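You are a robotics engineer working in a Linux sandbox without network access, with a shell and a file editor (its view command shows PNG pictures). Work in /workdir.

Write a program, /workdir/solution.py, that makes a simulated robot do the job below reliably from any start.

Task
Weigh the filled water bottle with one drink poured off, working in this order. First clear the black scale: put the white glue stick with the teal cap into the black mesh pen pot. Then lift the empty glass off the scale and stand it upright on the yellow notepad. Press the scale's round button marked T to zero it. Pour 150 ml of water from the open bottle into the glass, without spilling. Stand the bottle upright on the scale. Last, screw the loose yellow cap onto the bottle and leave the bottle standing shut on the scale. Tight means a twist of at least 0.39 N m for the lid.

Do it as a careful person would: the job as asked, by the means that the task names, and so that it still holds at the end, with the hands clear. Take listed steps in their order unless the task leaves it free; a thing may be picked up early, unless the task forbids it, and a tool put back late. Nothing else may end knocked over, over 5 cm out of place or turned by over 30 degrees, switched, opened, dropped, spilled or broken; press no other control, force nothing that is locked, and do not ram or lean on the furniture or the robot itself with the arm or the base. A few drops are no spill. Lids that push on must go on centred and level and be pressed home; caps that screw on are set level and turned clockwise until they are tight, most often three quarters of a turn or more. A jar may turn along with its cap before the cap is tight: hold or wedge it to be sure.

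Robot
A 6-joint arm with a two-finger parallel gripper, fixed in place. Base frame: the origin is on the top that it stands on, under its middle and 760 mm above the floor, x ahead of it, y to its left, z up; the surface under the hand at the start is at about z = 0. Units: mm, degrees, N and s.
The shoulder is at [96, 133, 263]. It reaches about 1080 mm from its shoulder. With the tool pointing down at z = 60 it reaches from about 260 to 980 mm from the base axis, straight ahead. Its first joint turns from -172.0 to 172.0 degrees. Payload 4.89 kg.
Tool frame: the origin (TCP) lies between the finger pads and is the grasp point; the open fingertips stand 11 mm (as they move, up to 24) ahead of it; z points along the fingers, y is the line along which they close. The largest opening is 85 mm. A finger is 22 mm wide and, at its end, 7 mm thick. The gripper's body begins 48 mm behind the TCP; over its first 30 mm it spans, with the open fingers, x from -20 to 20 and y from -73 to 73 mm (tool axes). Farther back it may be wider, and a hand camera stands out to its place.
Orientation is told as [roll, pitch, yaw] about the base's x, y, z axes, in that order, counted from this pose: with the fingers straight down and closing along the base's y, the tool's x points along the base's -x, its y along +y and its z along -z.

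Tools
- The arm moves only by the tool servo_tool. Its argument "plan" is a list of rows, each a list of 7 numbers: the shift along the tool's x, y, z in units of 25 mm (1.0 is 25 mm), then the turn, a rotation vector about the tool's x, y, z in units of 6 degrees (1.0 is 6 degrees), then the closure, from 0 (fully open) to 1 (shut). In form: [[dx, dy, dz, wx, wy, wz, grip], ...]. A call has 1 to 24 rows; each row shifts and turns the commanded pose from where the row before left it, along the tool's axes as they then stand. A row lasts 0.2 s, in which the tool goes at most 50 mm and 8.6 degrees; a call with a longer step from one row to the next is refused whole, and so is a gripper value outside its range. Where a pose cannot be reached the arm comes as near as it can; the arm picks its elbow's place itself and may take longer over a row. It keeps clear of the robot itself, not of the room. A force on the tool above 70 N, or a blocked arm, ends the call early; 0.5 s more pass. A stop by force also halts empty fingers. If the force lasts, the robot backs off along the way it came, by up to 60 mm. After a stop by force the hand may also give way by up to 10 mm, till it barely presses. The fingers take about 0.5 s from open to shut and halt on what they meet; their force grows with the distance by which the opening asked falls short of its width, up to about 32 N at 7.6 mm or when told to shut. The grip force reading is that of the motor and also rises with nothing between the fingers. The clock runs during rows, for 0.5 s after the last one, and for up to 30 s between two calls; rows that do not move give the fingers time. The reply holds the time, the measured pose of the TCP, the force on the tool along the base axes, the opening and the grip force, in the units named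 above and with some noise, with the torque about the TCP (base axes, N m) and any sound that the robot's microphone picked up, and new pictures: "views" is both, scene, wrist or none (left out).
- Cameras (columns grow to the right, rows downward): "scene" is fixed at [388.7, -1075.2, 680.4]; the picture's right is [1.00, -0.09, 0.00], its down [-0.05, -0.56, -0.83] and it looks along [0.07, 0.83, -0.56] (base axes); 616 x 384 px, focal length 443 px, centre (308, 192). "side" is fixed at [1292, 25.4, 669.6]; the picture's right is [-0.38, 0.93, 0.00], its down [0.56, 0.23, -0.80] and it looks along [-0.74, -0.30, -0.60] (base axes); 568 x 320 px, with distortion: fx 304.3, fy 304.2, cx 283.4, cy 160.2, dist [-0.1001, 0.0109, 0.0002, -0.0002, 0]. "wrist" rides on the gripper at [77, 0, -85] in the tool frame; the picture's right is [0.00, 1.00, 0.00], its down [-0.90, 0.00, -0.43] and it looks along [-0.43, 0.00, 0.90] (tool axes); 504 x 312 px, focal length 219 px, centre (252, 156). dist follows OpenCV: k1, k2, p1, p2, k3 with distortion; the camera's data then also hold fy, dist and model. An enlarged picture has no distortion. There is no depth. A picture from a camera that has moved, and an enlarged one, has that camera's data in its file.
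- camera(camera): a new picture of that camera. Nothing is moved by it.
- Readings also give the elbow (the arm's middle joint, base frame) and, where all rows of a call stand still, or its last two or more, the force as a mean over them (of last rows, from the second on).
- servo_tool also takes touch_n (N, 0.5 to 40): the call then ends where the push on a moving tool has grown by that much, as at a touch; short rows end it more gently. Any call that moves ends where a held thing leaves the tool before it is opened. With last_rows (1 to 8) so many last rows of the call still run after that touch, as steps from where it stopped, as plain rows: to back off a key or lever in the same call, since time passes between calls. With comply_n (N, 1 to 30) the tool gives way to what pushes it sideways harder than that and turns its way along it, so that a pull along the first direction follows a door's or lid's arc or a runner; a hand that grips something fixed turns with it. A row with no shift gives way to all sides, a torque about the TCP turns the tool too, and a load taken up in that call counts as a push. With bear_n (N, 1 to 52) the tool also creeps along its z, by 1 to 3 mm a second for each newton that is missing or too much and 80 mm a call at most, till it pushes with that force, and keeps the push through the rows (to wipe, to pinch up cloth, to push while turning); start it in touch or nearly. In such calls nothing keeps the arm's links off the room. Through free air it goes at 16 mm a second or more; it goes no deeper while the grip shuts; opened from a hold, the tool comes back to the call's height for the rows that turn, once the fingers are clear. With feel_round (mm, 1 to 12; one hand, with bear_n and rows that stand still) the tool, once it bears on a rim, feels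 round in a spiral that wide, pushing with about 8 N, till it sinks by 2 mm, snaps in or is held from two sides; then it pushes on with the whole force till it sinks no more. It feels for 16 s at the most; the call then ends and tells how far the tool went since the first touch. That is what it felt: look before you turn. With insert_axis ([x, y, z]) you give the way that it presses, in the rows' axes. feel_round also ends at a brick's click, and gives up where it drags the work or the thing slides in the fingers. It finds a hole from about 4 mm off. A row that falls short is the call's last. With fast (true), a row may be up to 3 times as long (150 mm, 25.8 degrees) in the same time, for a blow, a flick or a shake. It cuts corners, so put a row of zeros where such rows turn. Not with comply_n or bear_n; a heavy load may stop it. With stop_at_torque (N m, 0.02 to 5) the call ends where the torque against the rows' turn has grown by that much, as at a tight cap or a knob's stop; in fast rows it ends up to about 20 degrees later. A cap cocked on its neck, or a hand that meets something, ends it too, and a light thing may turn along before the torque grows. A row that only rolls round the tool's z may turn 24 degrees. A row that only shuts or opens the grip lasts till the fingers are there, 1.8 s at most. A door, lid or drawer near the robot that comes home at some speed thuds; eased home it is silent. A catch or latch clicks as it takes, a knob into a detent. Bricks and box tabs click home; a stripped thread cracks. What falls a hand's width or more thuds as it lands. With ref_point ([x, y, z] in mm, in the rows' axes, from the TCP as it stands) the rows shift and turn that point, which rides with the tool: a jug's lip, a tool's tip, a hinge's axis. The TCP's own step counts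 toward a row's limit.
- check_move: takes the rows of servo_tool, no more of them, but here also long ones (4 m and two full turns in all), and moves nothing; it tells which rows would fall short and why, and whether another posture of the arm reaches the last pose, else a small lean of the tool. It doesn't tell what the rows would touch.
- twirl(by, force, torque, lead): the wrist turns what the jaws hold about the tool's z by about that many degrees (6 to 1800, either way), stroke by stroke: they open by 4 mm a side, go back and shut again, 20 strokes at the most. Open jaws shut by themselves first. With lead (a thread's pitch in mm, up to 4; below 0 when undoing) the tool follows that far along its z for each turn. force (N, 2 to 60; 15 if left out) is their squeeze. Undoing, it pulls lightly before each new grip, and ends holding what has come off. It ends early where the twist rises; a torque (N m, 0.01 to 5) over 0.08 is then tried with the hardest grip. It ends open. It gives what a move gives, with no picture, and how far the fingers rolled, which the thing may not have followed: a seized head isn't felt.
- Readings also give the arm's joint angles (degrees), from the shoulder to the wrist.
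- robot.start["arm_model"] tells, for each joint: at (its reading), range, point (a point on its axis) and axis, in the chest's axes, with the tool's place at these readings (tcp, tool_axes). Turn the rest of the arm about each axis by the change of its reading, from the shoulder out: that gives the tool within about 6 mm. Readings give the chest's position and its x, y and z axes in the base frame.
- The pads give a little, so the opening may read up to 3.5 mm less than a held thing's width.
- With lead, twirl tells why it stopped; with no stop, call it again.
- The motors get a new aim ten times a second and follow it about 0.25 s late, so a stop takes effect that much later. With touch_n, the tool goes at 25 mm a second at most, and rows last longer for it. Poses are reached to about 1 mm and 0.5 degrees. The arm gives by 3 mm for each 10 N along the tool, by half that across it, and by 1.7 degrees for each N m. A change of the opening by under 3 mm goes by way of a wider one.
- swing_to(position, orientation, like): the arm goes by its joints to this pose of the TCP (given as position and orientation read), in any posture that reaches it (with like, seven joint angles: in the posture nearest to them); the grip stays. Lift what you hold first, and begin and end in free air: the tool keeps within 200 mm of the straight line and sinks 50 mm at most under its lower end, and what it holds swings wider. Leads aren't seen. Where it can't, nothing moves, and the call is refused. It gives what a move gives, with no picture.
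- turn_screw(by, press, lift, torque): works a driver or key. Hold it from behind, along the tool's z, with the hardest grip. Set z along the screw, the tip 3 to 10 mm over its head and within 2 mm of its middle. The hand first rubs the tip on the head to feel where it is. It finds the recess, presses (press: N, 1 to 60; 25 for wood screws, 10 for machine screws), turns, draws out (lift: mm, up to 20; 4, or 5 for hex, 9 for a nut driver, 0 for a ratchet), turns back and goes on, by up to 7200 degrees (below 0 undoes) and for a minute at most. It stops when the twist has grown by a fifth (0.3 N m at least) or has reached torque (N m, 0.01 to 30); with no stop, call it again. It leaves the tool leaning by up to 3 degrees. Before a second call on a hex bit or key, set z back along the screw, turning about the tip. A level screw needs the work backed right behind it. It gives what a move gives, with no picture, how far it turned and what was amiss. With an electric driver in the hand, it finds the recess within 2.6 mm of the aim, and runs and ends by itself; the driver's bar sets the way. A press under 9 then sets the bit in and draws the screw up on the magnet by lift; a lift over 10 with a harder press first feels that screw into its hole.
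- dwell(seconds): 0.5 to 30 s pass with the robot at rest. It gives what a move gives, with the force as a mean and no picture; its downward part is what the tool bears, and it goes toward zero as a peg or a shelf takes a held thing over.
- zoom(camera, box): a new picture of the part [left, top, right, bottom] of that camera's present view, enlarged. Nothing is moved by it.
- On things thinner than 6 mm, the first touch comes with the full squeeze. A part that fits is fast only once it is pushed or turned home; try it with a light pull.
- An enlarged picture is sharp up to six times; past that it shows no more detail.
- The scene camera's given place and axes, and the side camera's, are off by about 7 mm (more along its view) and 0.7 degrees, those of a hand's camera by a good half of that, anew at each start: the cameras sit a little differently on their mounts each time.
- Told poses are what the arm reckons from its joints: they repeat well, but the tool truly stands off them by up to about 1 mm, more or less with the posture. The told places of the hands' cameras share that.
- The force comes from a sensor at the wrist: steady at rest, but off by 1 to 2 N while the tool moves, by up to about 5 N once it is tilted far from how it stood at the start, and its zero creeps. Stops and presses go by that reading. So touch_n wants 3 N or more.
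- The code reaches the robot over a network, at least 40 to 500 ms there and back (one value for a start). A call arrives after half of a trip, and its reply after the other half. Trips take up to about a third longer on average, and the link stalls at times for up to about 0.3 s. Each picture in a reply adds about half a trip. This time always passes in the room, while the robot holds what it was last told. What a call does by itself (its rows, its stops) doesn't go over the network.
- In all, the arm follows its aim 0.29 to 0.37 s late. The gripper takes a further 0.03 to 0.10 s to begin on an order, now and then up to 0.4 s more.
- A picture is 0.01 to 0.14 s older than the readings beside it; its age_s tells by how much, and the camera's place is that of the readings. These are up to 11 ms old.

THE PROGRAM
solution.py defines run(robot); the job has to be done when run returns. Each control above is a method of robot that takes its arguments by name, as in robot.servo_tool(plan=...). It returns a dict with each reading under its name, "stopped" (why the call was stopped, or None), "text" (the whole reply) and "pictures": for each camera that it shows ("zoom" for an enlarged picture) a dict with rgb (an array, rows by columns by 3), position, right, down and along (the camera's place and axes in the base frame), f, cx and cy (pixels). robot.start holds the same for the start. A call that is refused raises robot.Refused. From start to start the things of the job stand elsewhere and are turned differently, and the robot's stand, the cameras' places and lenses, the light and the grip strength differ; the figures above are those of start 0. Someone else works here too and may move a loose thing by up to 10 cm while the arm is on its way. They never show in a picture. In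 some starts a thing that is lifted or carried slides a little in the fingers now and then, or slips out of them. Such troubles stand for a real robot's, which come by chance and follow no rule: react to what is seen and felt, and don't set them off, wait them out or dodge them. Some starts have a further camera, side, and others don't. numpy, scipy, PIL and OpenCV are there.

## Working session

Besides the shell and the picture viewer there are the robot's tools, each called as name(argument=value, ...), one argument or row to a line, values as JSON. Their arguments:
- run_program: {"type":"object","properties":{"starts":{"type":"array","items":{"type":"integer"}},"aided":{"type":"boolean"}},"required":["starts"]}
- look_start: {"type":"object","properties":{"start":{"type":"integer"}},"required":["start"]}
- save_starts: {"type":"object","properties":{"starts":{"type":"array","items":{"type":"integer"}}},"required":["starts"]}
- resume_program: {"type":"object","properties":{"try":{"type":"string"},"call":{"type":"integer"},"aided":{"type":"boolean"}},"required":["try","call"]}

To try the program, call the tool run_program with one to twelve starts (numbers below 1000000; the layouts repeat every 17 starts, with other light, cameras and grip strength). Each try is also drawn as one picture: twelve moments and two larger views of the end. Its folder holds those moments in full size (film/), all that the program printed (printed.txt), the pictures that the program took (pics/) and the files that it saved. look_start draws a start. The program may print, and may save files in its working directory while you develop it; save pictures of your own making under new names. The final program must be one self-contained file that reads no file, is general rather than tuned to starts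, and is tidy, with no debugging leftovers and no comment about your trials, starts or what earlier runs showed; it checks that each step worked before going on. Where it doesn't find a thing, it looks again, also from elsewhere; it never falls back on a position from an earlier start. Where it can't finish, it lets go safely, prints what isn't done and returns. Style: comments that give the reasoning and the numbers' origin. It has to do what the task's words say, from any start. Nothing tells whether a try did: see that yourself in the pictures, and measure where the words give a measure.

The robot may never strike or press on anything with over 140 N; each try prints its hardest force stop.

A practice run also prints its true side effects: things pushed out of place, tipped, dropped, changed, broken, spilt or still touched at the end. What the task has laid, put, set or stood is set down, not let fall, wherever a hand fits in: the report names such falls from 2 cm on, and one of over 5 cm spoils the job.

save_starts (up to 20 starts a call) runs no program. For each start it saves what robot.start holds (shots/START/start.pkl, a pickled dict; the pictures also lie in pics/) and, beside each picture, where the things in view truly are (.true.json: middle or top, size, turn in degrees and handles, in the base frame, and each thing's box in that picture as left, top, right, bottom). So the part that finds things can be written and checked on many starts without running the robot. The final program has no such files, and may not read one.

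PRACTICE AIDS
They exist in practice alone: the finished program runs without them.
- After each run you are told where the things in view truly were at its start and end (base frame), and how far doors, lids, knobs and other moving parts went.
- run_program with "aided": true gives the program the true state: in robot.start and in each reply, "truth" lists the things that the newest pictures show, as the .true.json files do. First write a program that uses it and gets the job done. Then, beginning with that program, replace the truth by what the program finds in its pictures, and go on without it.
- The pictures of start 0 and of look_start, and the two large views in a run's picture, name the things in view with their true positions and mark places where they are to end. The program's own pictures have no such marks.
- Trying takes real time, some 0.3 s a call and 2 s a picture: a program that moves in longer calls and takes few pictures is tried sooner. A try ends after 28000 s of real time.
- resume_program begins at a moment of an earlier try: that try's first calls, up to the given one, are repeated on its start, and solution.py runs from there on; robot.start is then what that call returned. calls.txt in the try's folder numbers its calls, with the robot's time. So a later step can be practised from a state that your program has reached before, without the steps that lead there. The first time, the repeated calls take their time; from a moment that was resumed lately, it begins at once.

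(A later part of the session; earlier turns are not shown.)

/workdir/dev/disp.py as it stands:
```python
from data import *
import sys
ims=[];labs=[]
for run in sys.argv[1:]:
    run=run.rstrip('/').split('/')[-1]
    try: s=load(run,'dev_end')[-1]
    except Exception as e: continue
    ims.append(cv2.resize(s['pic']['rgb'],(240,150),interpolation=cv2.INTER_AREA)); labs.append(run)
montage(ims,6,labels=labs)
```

run_program(
  starts=[212,213,214,215,216,217,218,219],
)

```text
start 212: the program ran to its end; ended at 351 s after 189 calls; force stops 0; side effects: none; picture: runs/039_start212/film.png
truly, at the start (base frame, mm): glue stick middle [671.0, -422.0, 67.0], turned -78.0 degrees; empty pen pot middle [821.0, -384.0, 49.0], turned -142.0 degrees; tumbler middle [629.0, -328.0, 64.0], turned 118.0 degrees; small notepad middle [976.0, -337.0, 4.0], turned 79.0 degrees; kitchen scale tare button middle [705.0, -451.0, 19.0], slid to -0.0 (shut 0.0, open 2.0); water bottle middle [508.0, -466.0, 107.0], turned 18.0 degrees; kitchen scale pan top [650.0, -347.0, 18.0], turned 0.0 degrees; lid middle [280.0, -340.0, 7.0], turned 0.0 degrees; well done stamp middle [460.0, -190.0, 35.0], turned 14.0 degrees; lid of the green ink pad middle [350.0, -165.0, 10.0], turned -3.0 degrees; green ink pad middle [348.0, -165.0, 6.0], turned -3.0 degrees; thank you stamp middle [465.0, -120.0, 35.0], turned -27.0 degrees; kitchen scale middle [650.0, -365.0, 9.0], turned 0.0 degrees; lid of the red ink pad middle [230.0, -160.0, 10.0], turned 4.0 degrees
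truly, at the end (base frame, mm): glue stick middle [820.0, -384.0, 53.0], turned -78.0 degrees; empty pen pot middle [821.0, -384.0, 49.0], turned -142.0 degrees; tumbler middle [989.0, -339.0, 54.0], turned 128.0 degrees; small notepad middle [976.0, -337.0, 4.0], turned 79.0 degrees; kitchen scale tare button middle [705.0, -451.0, 19.0], slid to -0.0 (shut 0.0, open 2.0); water bottle middle [650.0, -350.0, 125.0], turned 40.0 degrees; kitchen scale pan top [650.0, -347.0, 18.0], turned 0.0 degrees; lid middle [650.0, -350.0, 228.0], turned 144.0 degrees; kitchen scale middle [650.0, -365.0, 9.0], turned 0.0 degrees; well done stamp middle [460.0, -190.0, 35.0], turned 14.0 degrees
truly, parts that move: kitchen scale tare button slides from 0 (shut) to 2 (open) mm: -0 at the start, -0 to 1.5 on the way, -0 at the end; spray bottle trigger turns from 0 (shut) to 20 (open) degrees: -0 at the start, -0 to -0 on the way, -0 at the end; desk lamp switch slides from 0 (shut) to 2 (open) mm: -0 at the start, -0 to -0 on the way, -0 at the end
All done.

start 213: the program ran to its end; ended at 471 s after 223 calls; force stops 0; side effects: none; picture: runs/039_start213/film.png
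truly, at the start (base frame, mm): glue stick middle [646.0, -350.0, 67.0], turned 53.0 degrees; empty pen pot middle [1051.0, -310.0, 49.0], turned 160.0 degrees; tumbler middle [562.0, -259.0, 64.0], turned -137.0 degrees; small notepad middle [825.0, -85.0, 4.0], turned 3.0 degrees; kitchen scale tare button middle [655.0, -401.0, 19.0], slid to -0.0 (shut 0.0, open 2.0); water bottle middle [437.0, -253.0, 107.0], turned -139.0 degrees; kitchen scale pan top [600.0, -297.0, 18.0], turned 0.0 degrees; lid middle [230.0, -290.0, 7.0], turned 0.0 degrees; well done stamp middle [410.0, -140.0, 35.0], turned 14.0 degrees; kitchen scale middle [600.0, -315.0, 9.0], turned 0.0 degrees; lid of the green ink pad middle [300.0, -115.0, 10.0], turned -3.0 degrees; green ink pad middle [298.0, -115.0, 6.0], turned -3.0 degrees
truly, at the end (base frame, mm): glue stick middle [1044.0, -311.0, 53.0], turned 23.0 degrees; empty pen pot middle [1051.0, -310.0, 49.0], turned 160.0 degrees; tumbler middle [826.0, -97.0, 54.0], turned -147.0 degrees; small notepad middle [825.0, -85.0, 4.0], turned 3.0 degrees; kitchen scale tare button middle [655.0, -401.0, 19.0], slid to -0.0 (shut 0.0, open 2.0); water bottle middle [602.0, -299.0, 125.0], turned 177.0 degrees; kitchen scale pan top [600.0, -297.0, 18.0], turned 0.0 degrees; lid middle [602.0, -299.0, 228.0], turned 145.0 degrees; kitchen scale middle [600.0, -315.0, 9.0], turned 0.0 degrees; well done stamp middle [410.0, -140.0, 35.0], turned 14.0 degrees
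truly, parts that move: kitchen scale tare button slides from 0 (shut) to 2 (open) mm: -0 at the start, -0 to 1.6 on the way, -0 at the end; spray bottle trigger turns from 0 (shut) to 20 (open) degrees: -0 at the start, -0 to -0 on the way, -0 at the end; desk lamp switch slides from 0 (shut) to 2 (open) mm: -0 at the start, -0 to -0 on the way, -0 at the end
All done.

start 214: the program ran to its end; ended at 499 s after 225 calls; force stops 0; side effects: none; picture: runs/039_start214/film.png
truly, at the start (base frame, mm): glue stick middle [596.0, -241.0, 67.0], turned -121.0 degrees; empty pen pot middle [747.0, -290.0, 49.0], turned 90.0 degrees; tumbler middle [552.0, -358.0, 64.0], turned 107.0 degrees; small notepad middle [825.0, -85.0, 4.0], turned 3.0 degrees; kitchen scale tare button middle [655.0, -401.0, 19.0], slid to -0.0 (shut 0.0, open 2.0); water bottle middle [316.0, -243.0, 107.0], turned 49.0 degrees; kitchen scale pan top [600.0, -297.0, 18.0], turned 0.0 degrees
truly, at the end (base frame, mm): glue stick middle [747.0, -290.0, 53.0], turned -110.0 degrees; empty pen pot middle [747.0, -290.0, 49.0], turned 90.0 degrees; tumbler middle [826.0, -96.0, 54.0], turned 136.0 degrees; small notepad middle [825.0, -85.0, 4.0], turned 3.0 degrees; kitchen scale tare button middle [655.0, -401.0, 19.0], slid to -0.0 (shut 0.0, open 2.0); water bottle middle [600.0, -299.0, 125.0], turned -55.0 degrees; kitchen scale pan top [600.0, -297.0, 18.0], turned 0.0 degrees; lid middle [600.0, -299.0, 228.0], turned 138.0 degrees; kitchen scale middle [600.0, -315.0, 9.0], turned 0.0 degrees; well done stamp middle [410.0, -140.0, 35.0], turned 14.0 degrees
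truly, parts that move: kitchen scale tare button slides from 0 (shut) to 2 (open) mm: -0 at the start, -0 to 1.6 on the way, -0 at the end; spray bottle trigger turns from 0 (shut) to 20 (open) degrees: -0 at the start, -0 to -0 on the way, -0 at the end; desk lamp switch slides from 0 (shut) to 2 (open) mm: -0 at the start, -0 to -0 on the way, -0 at the end
Trouble: there is no clear way to handle the stick
All done.

start 215: the program ran to its end; ended at 411 s after 217 calls; force stops 0; side effects: none; picture: runs/039_start215/film.png
truly, at the start (base frame, mm): glue stick middle [696.0, -330.0, 67.0], turned -82.0 degrees; empty pen pot middle [814.0, -432.0, 49.0], turned 85.0 degrees; tumbler middle [619.0, -396.0, 64.0], turned 103.0 degrees; small notepad middle [886.0, -305.0, 4.0], turned -93.0 degrees; kitchen scale tare button middle [705.0, -451.0, 19.0], slid to -0.0 (shut 0.0, open 2.0); water bottle middle [364.0, -435.0, 107.0], turned 139.0 degrees; kitchen scale pan top [650.0, -347.0, 18.0], turned 0.0 degrees; purple flower stamp middle [421.0, -8.0, 26.0], turned 75.0 degrees; blue moon stamp middle [369.0, 8.0, 26.0], turned 50.0 degrees; orange sun stamp middle [317.0, -8.0, 26.0], turned 25.0 degrees; stamp tray middle [370.0, 0.0, 9.0], turned 0.0 degrees; thank you stamp middle [465.0, -120.0, 35.0], turned -27.0 degrees; yellow star stamp middle [265.0, 8.0, 26.0], turned 0.0 degrees; well done stamp middle [460.0, -190.0, 35.0], turned 14.0 degrees; lid of the green ink pad middle [350.0, -165.0, 10.0], turned -3.0 degrees; eraser middle [320.0, 200.0, 6.0], turned 20.0 degrees
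truly, at the end (base frame, mm): glue stick middle [814.0, -432.0, 53.0], turned -122.0 degrees; empty pen pot middle [814.0, -432.0, 49.0], turned 85.0 degrees; tumbler middle [876.0, -305.0, 54.0], turned 113.0 degrees; small notepad middle [886.0, -305.0, 4.0], turned -93.0 degrees; kitchen scale tare button middle [705.0, -451.0, 19.0], slid to -0.0 (shut 0.0, open 2.0); water bottle middle [650.0, -348.0, 125.0], turned 111.0 degrees; kitchen scale pan top [650.0, -347.0, 18.0], turned 0.0 degrees; lid middle [650.0, -348.0, 228.0], turned 135.0 degrees; kitchen scale middle [650.0, -365.0, 9.0], turned 0.0 degrees; well done stamp middle [460.0, -190.0, 35.0], turned 14.0 degrees
truly, parts that move: kitchen scale tare button slides from 0 (shut) to 2 (open) mm: -0 at the start, -0 to 1.6 on the way, -0 at the end; spray bottle trigger turns from 0 (shut) to 20 (open) degrees: -0 at the start, -0 to -0 on the way, -0 at the end; desk lamp switch slides from 0 (shut) to 2 (open) mm: -0 at the start, -0 to -0 on the way, -0 at the end
All done.

start 216: the program ran to its end; ended at 537 s after 244 calls; force stops 0; side effects: none; picture: runs/039_start216/film.png
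truly, at the start (base frame, mm): glue stick middle [699.0, -387.0, 67.0], turned 37.0 degrees; empty pen pot middle [901.0, -438.0, 49.0], turned 16.0 degrees; tumbler middle [608.0, -382.0, 64.0], turned 152.0 degrees; small notepad middle [875.0, -135.0, 4.0], turned 3.0 degrees; kitchen scale tare button middle [705.0, -451.0, 19.0], slid to -0.0 (shut 0.0, open 2.0); water bottle middle [394.0, -463.0, 107.0], turned 140.0 degrees; kitchen scale pan top [650.0, -347.0, 18.0], turned 0.0 degrees; lid middle [280.0, -340.0, 7.0], turned 0.0 degrees
truly, at the end (base frame, mm): glue stick middle [902.0, -437.0, 53.0], turned 18.0 degrees; empty pen pot middle [901.0, -438.0, 49.0], turned 16.0 degrees; tumbler middle [876.0, -147.0, 54.0], turned -178.0 degrees; small notepad middle [875.0, -135.0, 4.0], turned 3.0 degrees; kitchen scale tare button middle [705.0, -451.0, 19.0], slid to -0.0 (shut 0.0, open 2.0); water bottle middle [652.0, -348.0, 125.0], turned 126.0 degrees; kitchen scale pan top [650.0, -347.0, 18.0], turned 0.0 degrees; lid middle [652.0, -348.0, 228.0], turned 138.0 degrees; kitchen scale middle [650.0, -365.0, 9.0], turned 0.0 degrees; well done stamp middle [460.0, -190.0, 35.0], turned 14.0 degrees
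truly, parts that move: kitchen scale tare button slides from 0 (shut) to 2 (open) mm: -0 at the start, -0 to 1.5 on the way, -0 at the end; spray bottle trigger turns from 0 (shut) to 20 (open) degrees: -0 at the start, -0 to -0 on the way, -0 at the end; desk lamp switch slides from 0 (shut) to 2 (open) mm: -0 at the start, -0 to -0 on the way, -0 at the end
All done.

start 217: the program ran to its end; ended at 366 s after 192 calls; force stops 0; side effects: none; picture: runs/039_start217/film.png
truly, at the start (base frame, mm): glue stick middle [672.0, -389.0, 67.0], turned 6.0 degrees; empty pen pot middle [954.0, -326.0, 49.0], turned 123.0 degrees; tumbler middle [614.0, -304.0, 64.0], turned 18.0 degrees; small notepad middle [875.0, -135.0, 4.0], turned 3.0 degrees; kitchen scale tare button middle [705.0, -451.0, 19.0], slid to -0.0 (shut 0.0, open 2.0); water bottle middle [249.0, -424.0, 107.0], turned 95.0 degrees; kitchen scale pan top [650.0, -347.0, 18.0], turned 0.0 degrees; lid middle [280.0, -340.0, 7.0], turned 0.0 degrees; lid of the green ink pad middle [350.0, -165.0, 10.0], turned -3.0 degrees; well done stamp middle [460.0, -190.0, 35.0], turned 14.0 degrees; green ink pad middle [348.0, -165.0, 6.0], turned -3.0 degrees; lid of the red ink pad middle [230.0, -160.0, 10.0], turned 4.0 degrees; red ink pad middle [228.0, -160.0, 6.0], turned 4.0 degrees; thank you stamp middle [465.0, -120.0, 35.0], turned -27.0 degrees
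truly, at the end (base frame, mm): glue stick middle [953.0, -325.0, 53.0], turned 16.0 degrees; empty pen pot middle [954.0, -326.0, 49.0], turned 123.0 degrees; tumbler middle [876.0, -146.0, 54.0], turned 34.0 degrees; small notepad middle [875.0, -135.0, 4.0], turned 3.0 degrees; kitchen scale tare button middle [705.0, -451.0, 19.0], slid to -0.0 (shut 0.0, open 2.0); water bottle middle [649.0, -347.0, 125.0], turned 102.0 degrees; kitchen scale pan top [650.0, -347.0, 18.0], turned 0.0 degrees; lid middle [649.0, -347.0, 228.0], turned 138.0 degrees; kitchen scale middle [650.0, -365.0, 9.0], turned 0.0 degrees; well done stamp middle [460.0, -190.0, 35.0], turned 14.0 degrees
truly, parts that move: kitchen scale tare button slides from 0 (shut) to 2 (open) mm: -0 at the start, -0 to 1.5 on the way, -0 at the end; spray bottle trigger turns from 0 (shut) to 20 (open) degrees: -0 at the start, -0 to -0 on the way, -0 at the end; desk lamp switch slides from 0 (shut) to 2 (open) mm: -0 at the start, -0 to -0 on the way, -0 at the end
All done.

start 218: the program ran to its end; ended at 538 s after 247 calls; force stops 0; side effects: none; picture: runs/039_start218/film.png
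truly, at the start (base frame, mm): glue stick middle [625.0, -219.0, 67.0], turned 16.0 degrees; empty pen pot middle [1025.0, -347.0, 49.0], turned -91.0 degrees; tumbler middle [568.0, -319.0, 64.0], turned -13.0 degrees; small notepad middle [825.0, -85.0, 4.0], turned 3.0 degrees; kitchen scale tare button middle [655.0, -401.0, 19.0], slid to -0.0 (shut 0.0, open 2.0); water bottle middle [406.0, -395.0, 107.0], turned -162.0 degrees; kitchen scale pan top [600.0, -297.0, 18.0], turned 0.0 degrees; well done stamp middle [410.0, -140.0, 35.0], turned 14.0 degrees; thank you stamp middle [415.0, -70.0, 35.0], turned -27.0 degrees
truly, at the end (base frame, mm): glue stick middle [1018.0, -340.0, 53.0], turned 25.0 degrees; empty pen pot middle [1024.0, -346.0, 49.0], turned -92.0 degrees; tumbler middle [827.0, -95.0, 54.0], turned 18.0 degrees; small notepad middle [825.0, -85.0, 4.0], turned 3.0 degrees; kitchen scale tare button middle [655.0, -401.0, 19.0], slid to -0.0 (shut 0.0, open 2.0); water bottle middle [602.0, -297.0, 125.0], turned 143.0 degrees; kitchen scale pan top [600.0, -297.0, 18.0], turned 0.0 degrees; lid middle [602.0, -297.0, 228.0], turned 138.0 degrees; kitchen scale middle [600.0, -315.0, 9.0], turned 0.0 degrees; well done stamp middle [410.0, -140.0, 35.0], turned 14.0 degrees
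truly, parts that move: kitchen scale tare button slides from 0 (shut) to 2 (open) mm: -0 at the start, -0 to 1.5 on the way, -0 at the end; spray bottle trigger turns from 0 (shut) to 20 (open) degrees: -0 at the start, -0 to -0 on the way, -0 at the end; desk lamp switch slides from 0 (shut) to 2 (open) mm: -0 at the start, -0 to -0 on the way, -0 at the end
All done.

start 219: the program ran to its end; ended at 363 s after 195 calls; force stops 0; side effects: none; picture: runs/039_start219/film.png
truly, at the start (base frame, mm): glue stick middle [601.0, -416.0, 67.0], turned 78.0 degrees; empty pen pot middle [810.0, -369.0, 49.0], turned -113.0 degrees; tumbler middle [681.0, -388.0, 64.0], turned 109.0 degrees; small notepad middle [875.0, -135.0, 4.0], turned 3.0 degrees; kitchen scale tare button middle [705.0, -451.0, 19.0], slid to -0.0 (shut 0.0, open 2.0); water bottle middle [357.0, -271.0, 107.0], turned -66.0 degrees; kitchen scale pan top [650.0, -347.0, 18.0], turned 0.0 degrees; kitchen scale middle [650.0, -365.0, 9.0], turned 0.0 degrees; well done stamp middle [460.0, -190.0, 35.0], turned 14.0 degrees
truly, at the end (base frame, mm): glue stick middle [809.0, -369.0, 53.0], turned 57.0 degrees; empty pen pot middle [810.0, -369.0, 49.0], turned -113.0 degrees; tumbler middle [874.0, -147.0, 54.0], turned 149.0 degrees; small notepad middle [875.0, -135.0, 4.0], turned 3.0 degrees; kitchen scale tare button middle [705.0, -451.0, 19.0], slid to -0.0 (shut 0.0, open 2.0); water bottle middle [649.0, -350.0, 125.0], turned -100.0 degrees; kitchen scale pan top [650.0, -347.0, 18.0], turned 0.0 degrees; lid middle [649.0, -350.0, 228.0], turned 138.0 degrees; kitchen scale middle [650.0, -365.0, 9.0], turned 0.0 degrees; well done stamp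 middle [460.0, -190.0, 35.0], turned 14.0 degrees
truly, parts that move: kitchen scale tare button slides from 0 (shut) to 2 (open) mm: -0 at the start, -0 to 1.5 on the way, -0 at the end; spray bottle trigger turns from 0 (shut) to 20 (open) degrees: -0 at the start, -0 to -0 on the way, -0 at the end; desk lamp switch slides from 0 (shut) to 2 (open) mm: -0 at the start, -0 to -0 on the way, -0 at the end
All done.
```

```bash
cd /workdir/dev; python3 summ.py ../runs/039* | cut -c1-260; python3 disp.py ../runs/039*
```

```text
== ../runs/039_start212
   180 337.2 sv  8 p 647.1,-349.5,259.5 o 1.4,0.4,41.2 F -0.4,0.2,0.3 M -0.06,-0.1,-0.02 w 15.6 0.7 | stopped in row 8: the held thing left the tool; the commanded pose is now the measured one
   touch 0.6 0.5 0.2 -0.1 -0.17 | hand 95.0/80.5 95.0/80.5 96.0/79.0 94.5/81.5 | belief sca 1.36 pad 1.18 pot 1.42 bot 1.39 gla 1.65 sti 1.69 cap 1.75
   twist 0.23 0.38 0.49 | dw -5.31 -5.06 -4.5 -4.38 | 187 351.0 
== ../runs/039_start213
   214 456.9 sv  8 p 598.8,-296.7,259.1 o 1.1,0.5,43.6 F 1.2,0.1,0.2 M -0.05,0.14,-0.02 w 15.2 0.1 | stopped in row 8: the held thing left the tool; the commanded pose is now the measured one
   touch 0.17 0.4 -0.7 -0.5 -0.17 | hand 95.5/70.0 90.0/68.0 91.5/67.0 90.0/68.0 90.5/67.5 89.5/68.5 90.5/67.5 90.0/68.0 | belief sca 1.35 pad 1.26 pot 1.62 bot 1.22 gla 1.66 sti 1.76 cap 1.78
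   twist 0.23 0.38 0.43 | dw 0.35 0.78 1.12 1.51 1.13 1.34 1.42 1.61 0.84 0.85 | 221 470.9 
== ../runs/039_start214
   # weak pot 11 [314.3, -487.8, 0.0] 0.92
   # weak pot 11 [436.1, -487.2, 0.0] 0.94
   # TROUBLE Trouble there is no clear way to handle the stick
   # weak glass 11 [765.5, -132.5, 0.0] 0.63
   216 482.6 sv  8 p 598.8,-296.9,260.5 o 1.1,0,37.1 F 0.3,-0.7,0.6 M 0.04,-0.03,-0.02 w 15.6 0.5 | stopped in row 8: the held thing left the tool; the commanded pose is now the measured one
   touch 0.7 0.8 1.2 0.1 1.23 | hand 96.5/68.5 96.5/68.0 96.5/68.0 96.5/68.0 | belief sca 1.24 pad 1.48 bot 1.40 gla 1.57 sti 1.58 cap 1.64 pot 1.68
   twist 0.25 0.38 0.48 0.49 | dw -0.09 0.56 0.95 | 223 497.9 
== ../runs/039_start215
   187 362.4 sv  8 p 642.7,-344.5,257.7 o 1.4,0.2,35.6 F 1.2,0.4,4.1 M 0,0.12,0.01 w 15.1 0.1 | stopped in row 8: the held thing left the tool; the commanded pose is now the measured one
   208 396.8 sv  8 p 646.3,-345.8,259.2 o 0.2,1.5,-42.9 F 1,-0.1,0.5 M 0.02,0.13,0.01 w 18.0 0.0 | stopped in row 8: the held thing left the tool; the commanded pose is now the measured one
   touch 0.3 0.5 0.9 -0.4 -0.47 -0.47 | hand 96.0/68.5 93.0/71.0 96.0/68.5 93.5/70.5 | belief sca 1.37 pad 1.69 pot 1.69 bot 1.44 gla 1.77 sti 1.78 cap 1.75
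   twist 0.27 0.29 0.38 0.22 0.44 0.46 | dw -4.16 -3.73 -3.38 -2.97 | 215 410.9 
== ../runs/039_start216
   191 434.9 sv  8 p 645.1,-343.1,259.3 o 1.4,-0.2,59.6 F 0.1,0.7,1 M -0.09,0.1,-0.01 w 15.7 0.1 | stopped in row 8: the held thing left the tool; the commanded pose is now the measured one
   210 474.8 sv  8 p 646,-348.3,260.3 o 0.6,1.3,-30.5 F 0.2,0.3,0.5 M -0.03,0.06,-0.01 w 15.0 0.1 | stopped in row 4: the held thing left the tool; the commanded pose is now the measured one
   235 519.7 sv  8 p 650.1,-346.3,259.3 o 1.5,0.3,35.8 F 1.1,0.1,1 M -0.05,0.11,-0.01 w 16.1 0.5 | stopped in row 8: the held thing left the tool; the commanded pose is now the measured one
   touch 0.49 0.1 0.7 -0.5 0.03 -0.17 -0.07 | hand 94.5/71.0 94.0/71.5 96.0/69.5 94.5/71.0 96.0/69.5 94.5/71.0 | belief sca 1.34 pad 1.64 pot 1.59 bot 1.47 gla 1.66 sti 1.83 cap 1.80
   twist 0.24 0.32 0.46 0.46 | dw -1.47 -0.69 -0.8 -0.61 -0.6 -0.34 | 242 535.6 
== ../runs/039_start217
   183 352.2 sv  8 p 644.8,-345.8,259.4 o 1.1,0.5,35.5 F 0,-1,1.4 M 0.09,-0.09,-0.02 w 15.6 0.2 | stopped in row 8: the held thing left the tool; the commanded pose is now the measured one
   touch 0.29 1.6 0.4 -0.5 -0.07 | hand 96.0/69.5 103.0/62.0 92.0/69.0 92.0/69.0 | belief sca 1.33 pad 1.60 pot 1.75 bot 1.56 gla 1.66 sti 1.61 cap 1.77
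   twist 0.25 0.36 0.44 0.45 | dw -2.38 -1.76 -1.27 -1.67 | 190 366.1 
== ../runs/039_start218
   238 522.7 sv  8 p 600.2,-295,260.1 o 1.3,0.3,37.3 F -0.1,-0.3,0.6 M 0,-0.08,0.01 w 15.1 0.2 | stopped in row 8: the held thing left the tool; the commanded pose is now the measured one
   touch -0.23 0.9 0.1 0.2 0.33 | hand 95.0/70.0 95.0/69.5 96.5/68.5 95.5/69.5 97.0/68.0 95.5/69.5 93.5/71.0 95.5/69.5 91.5/73.0 95.5/69.5 | belief sca 1.32 pad 1.53 pot 1.62 bot 1.38 gla 1.74 sti 1.48 cap 1.75
   twist 0.24 0.36 0.56 0.53 | dw -3.89 -3.58 -3.32 -3.57 -3.66 -3.75 -3.75 -3.7 -3.55 -3.47 -3.47 -3.36 -3.34 -3.45 -3.41 | 245 537.0 
== ../runs/039_start219
   186 349.2 sv  8 p 644.3,-348.9,258.8 o 1,0.6,34.8 F 0.4,0.8,0 M -0.16,0.01,0 w 15.1 0.1 | stopped in row 8: the held thing left the tool; the commanded pose is now the measured one
   touch -0.1 -0.1 0.0 -1.5 -1.07 | hand 95.5/70.0 96.5/69.0 96.5/69.0 96.5/69.0 | belief sca 1.38 pad 1.45 pot 1.80 bot 1.39 gla 1.69 sti 1.65 cap 1.74
   twist 0.26 0.37 0.44 0.44 | dw -2.25 -1.31 -1.3 -0.71 | 193 362.8 
```

View /workdir/v/m.png

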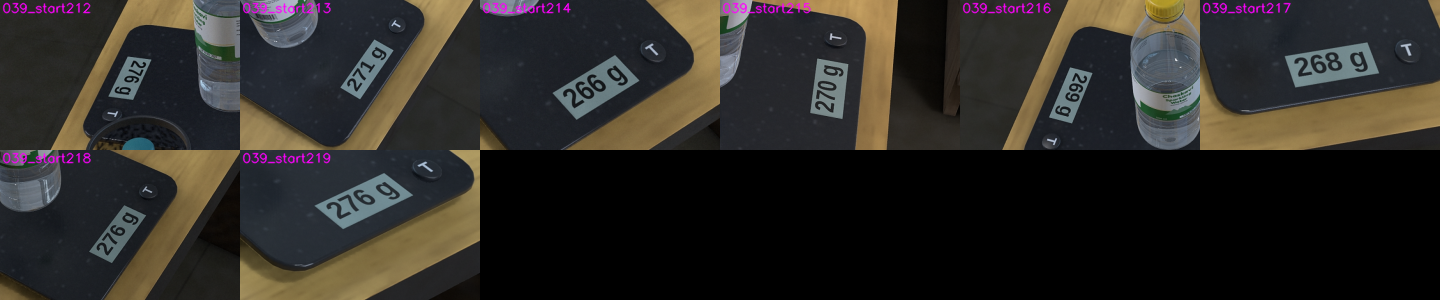

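```bash
cd /workdir/runs; grep '^#' 039_start214/log.txt | head -34 | cut -c1-150; for s in 212 213 214 215 216 217 218 219; do echo $s $(grep '# water' 039_start$s/log.txt | cut -c9-); done; grep -n 'dw seconds=8\|in hand\|# water' 039_start218/log.txt | cut -c1-150; awk '/STEP close/{p=1} p' 039_start212/log.txt | tail -28 | cut -c1-140
```

```text
# STEP stow_stick cpu 0.32 MB 85
# saw scale [599.6, -314.8, 0.0] belief 1.42
# saw pad [825.4, -94.4, 0.0] belief 1.9
# weak pot 11 [314.3, -487.8, 0.0] 0.92
# mount [74.9, 0.3, -84.9] [-25.1, -0.2, 90.1]
# saw scale [600.0, -316.0, 0.0] belief 1.51
# saw pad [826.1, -96.2, 0.0] belief 2.07
# weak pot 11 [436.1, -487.2, 0.0] 0.94
# saw bottle [315.7, -244.4, 0.0] belief 1.4
# saw glass [745.6, -290.7, 0.0] belief 1.84
# saw stick [596.2, -242.2, 18.0] belief 1.61
# saw cap [229.2, -291.5, 0.0] belief 1.64
# saw pot [747.8, -290.8, 0.0] belief 1.83
# clutter 5256
# plan stick none
# TROUBLE Trouble there is no clear way to handle the stick
# teal False
# saw scale [600.0, -316.0, 0.0] belief 1.51
# saw pad [825.8, -96.2, 0.0] belief 2.05
# saw pot [747.9, -290.3, 0.0] belief 1.87
# saw bottle [315.2, -244.4, 0.0] belief 1.42
# weak glass 11 [765.5, -132.5, 0.0] 0.63
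# saw glass [551.4, -358.2, 18.0] belief 1.8
# saw stick [596.1, -242.3, 18.0] belief 1.58
# saw cap [229.1, -291.6, 0.0] belief 1.64
# plan stick (0, 10, 11.5, 0.0, False, False, 0) [-40, -30] None
# saw stick [596.6, -241.9, 18.0] belief 1.94
# saw stick [596.9, -241.9, 18.0] belief 1.96
# saw pot [746.9, -290.3, 0.0] belief 1.68
# touch 0.7
# teal True
# STEP move_glass cpu 48.26 MB 317
# plan glass (15, 14.0, 0, 2.5, False, False, 0) [-50, -20] None
# saw glass [552.1, -358.3, 18.0] belief 1.94
212 148.89
213 141.95 142.78 149.96
214 158.58
215 151.39
216 136.39 153.08
217 156.26
218 142.88 142.88 142.88 144.26
219 147.44
132:# in hand 95.0 70.0
138:# in hand 95.0 69.5
142:# in hand 96.5 68.5
151:114 243.2 dw seconds=8  p 721.4,-94.8,127.3 o -88.4,4.4,-160.1 F -1.32,1.77,-3.38 M 0.02,-0.09,-0.08 w 58.3 42.5
158:# water 142.88
160:# in hand 95.5 69.5
164:# in hand 97.0 68.0
175:134 293.6 dw seconds=8  p 721.2,-95.2,126.9 o -88.3,4.3,-160 F -1.41,1.64,-3.64 M 0.06,-0.06,-0.06 w 58.3 42.0
182:# water 142.88
184:# in hand 95.5 69.5
188:# in hand 93.5 71.0
200:155 345.9 dw seconds=8  p 720.5,-95.1,127.6 o -88.3,4.5,-159.9 F -0.96,1.97,-3.49 M 0,-0.07,-0.01 w 58.3 42.5
207:# water 142.88
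209:# in hand 95.5 69.5
213:# in hand 91.5 73.0
224:175 397.1 dw seconds=8  p 721.4,-95,126.9 o -88.7,4.2,-159.9 F -1.27,1.74,-3.52 M 0.03,-0.09,-0.05 w 58.3 42.3
231:# water 144.26
235:# in hand 95.5 69.5
165 314.2 dw seconds=0.5  p 648.8,-350.9,271.1 o -0.1,0.3,58.9 F -0.89,0.07,-0.04 M 0,-0.09,-0.03 w 15.2 0.0
166 315.9 sv touch_n=3.5 5 p 649.2,-350.9,267.1 o 0.2,-0.1,59.4 F -0.6,0.2,-0.2 M -0.02,-0.08,-0.02 w 15.2 0.0
167 318.5 sv touch_n=3.5 14 p 649.2,-351.2,258.8 o 0.2,-0.1,59.4 F -0.9,0.2,0.5 M -0.02,-0.11,-0.01 w 15.2 0.1 | stopped in row 10: the forc
# touch -0.17
168 319.6 dw seconds=0.5  p 649.2,-351.1,258.8 o 0.2,-0.1,59.4 F -0.86,0.31,0.26 M -0.03,-0.1,0 w 15.2 0.0
169 321.2 sv  5 p 649.7,-351.6,258.5 o -0.6,0,58.9 F -2.21,1.36,13.66 M 0.05,0.02,-0.02 w 15.6 0.1
170 322.9 sv  5 p 649.5,-351.1,258.1 o -0.4,0.1,58.9 F -1.75,1.22,26.93 M 0.05,0.07,0 w 15.6 1.1
171 324.6 sv  5 p 650,-351.6,257.9 o -0.1,-0.1,58.9 F -2.55,1.23,38.82 M 0.02,0.08,-0.01 w 16.3 2.8
172 326.4 sv  5 p 649.8,-351.5,257.5 o -0.4,0,58.9 F -3.25,2.43,52.94 M 0.03,-0.03,0 w 16.7 5.0
173 328.0 sv  5 p 649.5,-351.2,257.6 o -0.6,0.2,59.2 F -2.3,1.71,60.69 M 0.02,-0.18,-0.08 w 17.7 6.1
174 329.7 sv  5 p 649.5,-351.1,257.6 o -0.4,0.2,59.2 F -1.35,1.13,64.07 M 0.02,-0.24,-0.02 w 17.7 6.6
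175 330.8 sv  2 p 649.6,-351,257.5 o -0.2,0.1,53.5 F -1.2,-0.3,63.9 M -0.05,-0.07,0.23 w 17.7 6.7
176 331.9 dw seconds=0.5  p 649.7,-351,257.6 o -0.3,0.1,53.3 F -1.52,-0.3,63.97 M -0.04,-0.1,0.13 w 17.7 7.0
177 332.9 sv  2 p 649.9,-351.1,257.6 o 0,0.1,47.8 F -1.2,-0.4,64.1 M -0.07,-0.08,0.38 w 17.7 6.7
178 334.0 dw seconds=0.5  p 649.9,-351.4,257.6 o 0.1,0.1,47.5 F -1.29,0.2,63.93 M 0,-0.05,0.19 w 17.7 6.2
179 335.1 sv  2 p 650,-351.3,257.5 o -0.1,0.3,42.1 F -1.3,1.1,64.1 M 0.07,-0.11,0.49 w 17.7 6.8
180 337.2 sv  8 p 647.1,-349.5,259.5 o 1.4,0.4,41.2 F -0.4,0.2,0.3 M -0.06,-0.1,-0.02 w 15.6 0.7 | stopped in row 8: the held thing left the
181 339.5 sv  8 p 647.3,-349.1,293.7 o 1.4,0.4,41.1 F -0.5,0.3,-0.6 M -0.06,-0.04,-0.02 w 15.2 0.1
182 343.6 sv  17 p 648.4,-350.4,289.1 o 0.2,-0.1,-30.4 F -1.1,0.3,-0.5 M -0.02,-0.12,0 w 15.2 0.1
183 344.4 sv  1 p 648.4,-350.4,289 o 0.2,-0.1,-30.9 F -0.81,0.22,-0.35 M 0.01,-0.12,-0.02 w 15.2 0.0
184 picture camera close_bottle.tighten_cap.check
185 picture zoom close_bottle.tighten_cap.check.enlarged
# saw cap [648.8, -350.2, 222.3] belief 1.75
186 347.4 sv  9 p 648.5,-350.4,389.1 o 0.1,-0.1,-30.9 F -1,0.3,-0.6 M -0.03,-0.13,-0.02 w 15.2 0.0
187 351.0 dw seconds=3  p 648.5,-350.4,389.1 o 0.2,-0.1,-30.9 F -0.69,0.33,-0.83 M -0.02,-0.06,-0.02 w 15.2 0.0
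188 picture camera dev_end
189 picture zoom dev_end
# END {}
```

```bash
cd /workdir/runs; awk '/STEP close/{p=1} p' 039_start216/log.txt | sed -n '24,78p' | grep -v picture | cut -c1-125; cat ../dev/data.py
```

```text
# saw bottle [650.3, -346.9, 18.0] belief 2.15
166 373.1 sv  8 p 650.3,-347.1,270.4 o 0.3,0,110.1 F 0.5,0.9,0.3 M -0.09,0.09,-0.02 w 31.1 9.7
167 375.6 sv touch_n=3.5 7 p 650.2,-347.2,258.1 o -0.2,0,110.1 F 0.5,0.6,0.4 M -0.08,0.07,0.02 w 31.1 9.7
168 378.3 sv touch_n=3.5 13 p 650.1,-347,249.7 o -0.2,0,110.1 F 1.2,0.4,0.9 M -0.02,0.13,0.01 w 31.1 9.3 | stopped in row 9: 
# touch -0.5
169 379.4 sv  1 p 650.2,-347,249.7 o -0.2,0,110.1 F 1,0.42,0.75 M -0.02,0.14,0 w 31.1 27.3
170 383.7 sv bear_n=10 16 p 650.9,-347.6,248.7 o -0.1,-0.2,14 F 0.4,0.7,9.6 M -0.11,0.15,0.03 w 31.1 27.6
171 387.9 sv bear_n=10 16 p 650.8,-347.9,247.9 o -0.1,-0.1,-82.2 F -0.1,-0.9,9.1 M -0.12,0.09,0.04 w 31.1 27.5
172 392.1 sv bear_n=10 16 p 650.3,-347,247.3 o 0.1,0.1,-177.9 F 0.5,0.7,10.1 M 0.14,0.21,0.09 w 31.1 27.5
173 393.9 sv  1 p 650.5,-347,247.3 o 0,0,-178 F 1.02,0.21,0.4 M 0,0.15,0 w 51.4 0.0
174 396.6 sv  8 p 650.4,-346.9,291.7 o 0,0,-178 F 0.2,0.1,0.2 M 0,0.04,-0.03 w 51.4 0.0
175 401.4 sv  19 p 650.3,-346.6,290.5 o 0.1,0,-59.4 F 0.6,0.6,0.1 M -0.07,0.1,-0.02 w 51.4 0.1
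176 406.2 sv  19 p 650.5,-347.3,288.9 o 0.3,0,59.7 F 0.8,0.7,0.6 M -0.07,0.13,0 w 51.4 0.1
177 407.6 sv  1 p 650.5,-347.3,288.8 o 0.3,0,59.6 F 0.76,0.57,0.68 M -0.06,0.12,0.01 w 15.7 0.0
# saw cap [650.9, -347.5, 222.3] belief 1.81
180 411.0 sv  6 p 650.7,-347.5,270.6 o -0.1,0.3,59.6 F 0.8,-0.2,0.7 M 0.04,0.13,0.01 w 15.7 0.1
181 412.4 dw seconds=0.5  p 650.7,-347.5,270.6 o -0.1,0.3,59.6 F 0.61,-0.15,0.62 M 0.03,0.1,0.01 w 15.7 0.0
182 414.1 sv touch_n=3.5 4 p 650.6,-347.5,267.3 o -0.1,-0.4,59.6 F 0.9,-0.2,-0.1 M 0.04,0.17,-0.01 w 15.7 0.1
183 417.0 sv touch_n=3.5 14 p 650.6,-347.7,259 o -0.1,-0.4,59.6 F -0.3,0.6,0.9 M -0.03,0.01,0.01 w 15.7 0.1 | stopped in row 
# touch 0.03
184 418.3 dw seconds=0.5  p 650.7,-347.7,259.1 o 0.2,0,59.6 F 0.06,0.29,0.67 M -0.05,0.02,0 w 15.7 0.1
185 420.2 sv  5 p 650.7,-347.9,258.6 o -0.4,0.1,59.6 F -0.46,1.24,13.58 M 0.07,0.13,-0.02 w 15.7 0.0
186 422.3 sv  5 p 650.7,-347.7,258.2 o -0.6,0.1,59.6 F -0.44,1.56,25.73 M 0.1,0.24,0 w 16.1 1.0
187 424.9 sv  5 p 650.2,-348,257.2 o -0.1,-0.2,59.6 F -2.77,2.2,39.18 M 0.04,0.23,0 w 17.5 6.8
188 426.9 sv  5 p 649.5,-346.4,256.6 o -0.3,0.1,59.6 F -4.43,3.18,51.15 M 0.07,0.27,0.02 w 19.6 10.5
189 429.6 sv  5 p 647.9,-345.9,256.5 o -0.3,0.2,59.7 F -3.04,2.62,61.54 M 0.13,0.07,-0.02 w 17.8 8.1
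190 432.3 sv  5 p 647.7,-345.8,255.8 o 0,-0.1,59.6 F -0.43,0.96,62.91 M -0.07,0.17,0.01 w 20.3 15.2
191 434.9 sv  8 p 645.1,-343.1,259.3 o 1.4,-0.2,59.6 F 0.1,0.7,1 M -0.09,0.1,-0.01 w 15.7 0.1 | stopped in row 8: the held th
192 437.4 sv  8 p 644.7,-343.2,294.1 o 1.4,-0.2,59.6 F 0.7,0.3,-0.7 M -0.02,0.11,-0.03 w 15.7 0.1
193 441.4 sv  15 p 648.3,-345.4,539.8 o 0.7,0.3,14 F 0.5,0.1,0.2 M -0.01,0.1,-0.01 w 15.7 0.1
194 445.4 sv  15 p 650.2,-348.6,289.2 o 0,0.2,-30.5 F 0.9,0.5,0.5 M -0.06,0.14,-0.02 w 15.7 0.0
195 446.6 sv  1 p 650.2,-348.5,289.1 o 0,0.1,-30.5 F 1.05,0.49,0.37 M -0.06,0.14,-0.02 w 15.7 0.1
# saw cap [650.7, -347.3, 222.3] belief 1.8
198 449.9 sv  6 p 651,-347.4,271.1 o 0,0.1,-30.5 F 1.1,0.1,0.9 M 0,0.17,-0.01 w 15.7 0.1
199 451.3 dw seconds=0.5  p 651,-347.4,271.3 o 0,0.1,-30.5 F 1.2,-0.12,0.75 M 0.04,0.16,-0.01 w 15.7 0.1
200 453.3 sv touch_n=3.5 5 p 650.9,-347.3,266.3 o -0.3,-0.1,-30.1 F 0.3,0.3,0.2 M -0.01,0.05,-0.01 w 15.7 0.0
201 456.0 sv touch_n=3.5 13 p 651.1,-347.6,258.8 o -0.3,-0.1,-30.6 F 0.3,0.5,1.4 M -0.01,0.08,0.01 w 15.7 0.6 | stopped in ro
# touch -0.17
202 457.3 dw seconds=0.5  p 651.1,-347.6,258.8 o -0.3,-0.1,-30.6 F 0.25,0.6,1.12 M -0.02,0.07,0 w 15.7 0.4
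203 459.3 sv  5 p 650.9,-347.8,258.4 o 0.3,-0.4,-30.6 F 0.52,0.2,13.61 M 0.04,0.23,0 w 15.7 0.1
204 462.0 sv  5 p 650,-349.7,257.6 o -0.3,-0.2,-30.7 F -0.56,-0.33,24.95 M -0.18,0.13,0.02 w 16.1 2.5
205 463.9 sv  5 p 649.7,-350,257.1 o 0.1,-0.4,-30.7 F -2.25,-1.78,37.39 M -0.09,0.24,0 w 17.1 5.7
206 465.9 sv  5 p 649.3,-351,256.5 o 0,-0.4,-30.7 F -1.41,-0.61,50.88 M 0.01,0.22,0 w 18.9 9.9
207 468.0 sv  5 p 649.5,-351.5,256.1 o -0.2,0,-30.7 F -1.12,0.53,59.63 M -0.01,0.12,0 w 20.3 13.7
208 470.6 sv  5 p 648.3,-351,255.4 o 0.1,-0.4,-30.8 F 0.99,-0.2,65.16 M -0.1,0.14,-0.01 w 23.1 17.3
209 473.3 sv  8 p 646.3,-348.4,259.4 o 0.5,1.2,-30.5 F 0.7,0.1,2.9 M -0.06,0,0.01 w 12.2 0.0
210 474.8 sv  8 p 646,-348.3,260.3 o 0.6,1.3,-30.5 F 0.2,0.3,0.5 M -0.03,0.06,-0.01 w 15.0 0.1 | stopped in row 4: the held t
211 479.8 sv  20 p 651,-347.5,289.5 o 0.3,-0.1,59.5 F 0.4,0.2,0.4 M 0,0.06,0.01 w 15.0 0.0
212 481.0 sv  1 p 651,-347.5,289.5 o 0.2,-0.1,59.5 F 0.36,0,0.35 M 0.03,0.08,0.01 w 15.0 0.0
import pickle,glob,os,re,cv2,numpy as np
NAMES = dict(stick='glue stick', pot='empty pen pot', glass='tumbler', pad='small notepad', bottle='water bottle', cap='lid', scale='kitchen scale')
def load(run, tags=None):
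    d=run if '/' in run else '/workdir/runs/'+run
    S=pickle.load(open(d+'/shots.pkl','rb'))
    F=sorted(glob.glob(d+'/pics/*.png'),key=lambda f:int(os.path.basename(f).split('_')[0]))
    F=[f for f in F if not os.path.basename(f).startswith('000_')]
    assert len(F)==len(S),(len(F),len(S))
    out=[]
    for s,f in zip(S,F):
        s['file']=f
        if tags is None or re.fullmatch(tags,s['tag']):
            s['pic']['rgb']=cv2.imread(f)[:,:,::-1].copy(); out.append(s)
    return out
def montage(imgs,cols,path='/workdir/v/m.png',scale=1,labels=None):
    imgs=[np.dstack([i]*3) if i.ndim==2 else i for i in imgs]
    imgs=[cv2.resize(np.clip(i,0,255).astype(np.uint8),None,fx=scale,fy=scale,interpolation=cv2.INTER_AREA if scale<1 else cv2.INTER_CUBIC) if scale!=1 else np.clip(i,0,255).astype(np.uint8) for i in imgs]
    h=max(i.shape[0] for i in imgs); w=max(i.shape[1] for i in imgs)
    M=np.zeros((h*((len(imgs)+cols-1)//cols),w*cols,3),np.uint8)
    for k,i in enumerate(imgs):
        y,x=k//cols*h,k%cols*w; M[y:y+i.shape[0],x:x+i.shape[1]]=i
        if labels: cv2.putText(M,str(labels[k]),(x+2,y+12),cv2.FONT_HERSHEY_SIMPLEX,.42,(255,0,255),1,cv2.LINE_AA)
    cv2.imwrite(path,M[:,:,::-1])
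from scipy.spatial.transform import Rotation as Ro
RUNS=['013_start0','012_start1']+['013_start%d'%i for i in range(2,9)]
REF=pickle.load(open('/workdir/dev/refcal.pkl','rb')) if os.path.exists('/workdir/dev/refcal.pkl') else {}
def truecam(run,p):
    x=REF[run]; R=np.array([p['right'],p['down'],p['along']],float).T
    return np.array(p['position'])+R@x[:3], R@Ro.from_rotvec(x[3:6],degrees=True).as_matrix()
def tfoot(s,name):
    t=s['truth'][NAMES[name]]; return np.array([t['centre'][0],t['centre'][1],t['foot_top_z'][0]],float)
np.set_printoptions(linewidth=200,suppress=True)
_tf=tfoot
def tfoot(s,name):
    if name=='scale' and 'kitchen scale pan' in s['truth']: return np.array(s['truth']['kitchen scale pan']['top'])-[0,18,18]
    return _tf(s,name)
```

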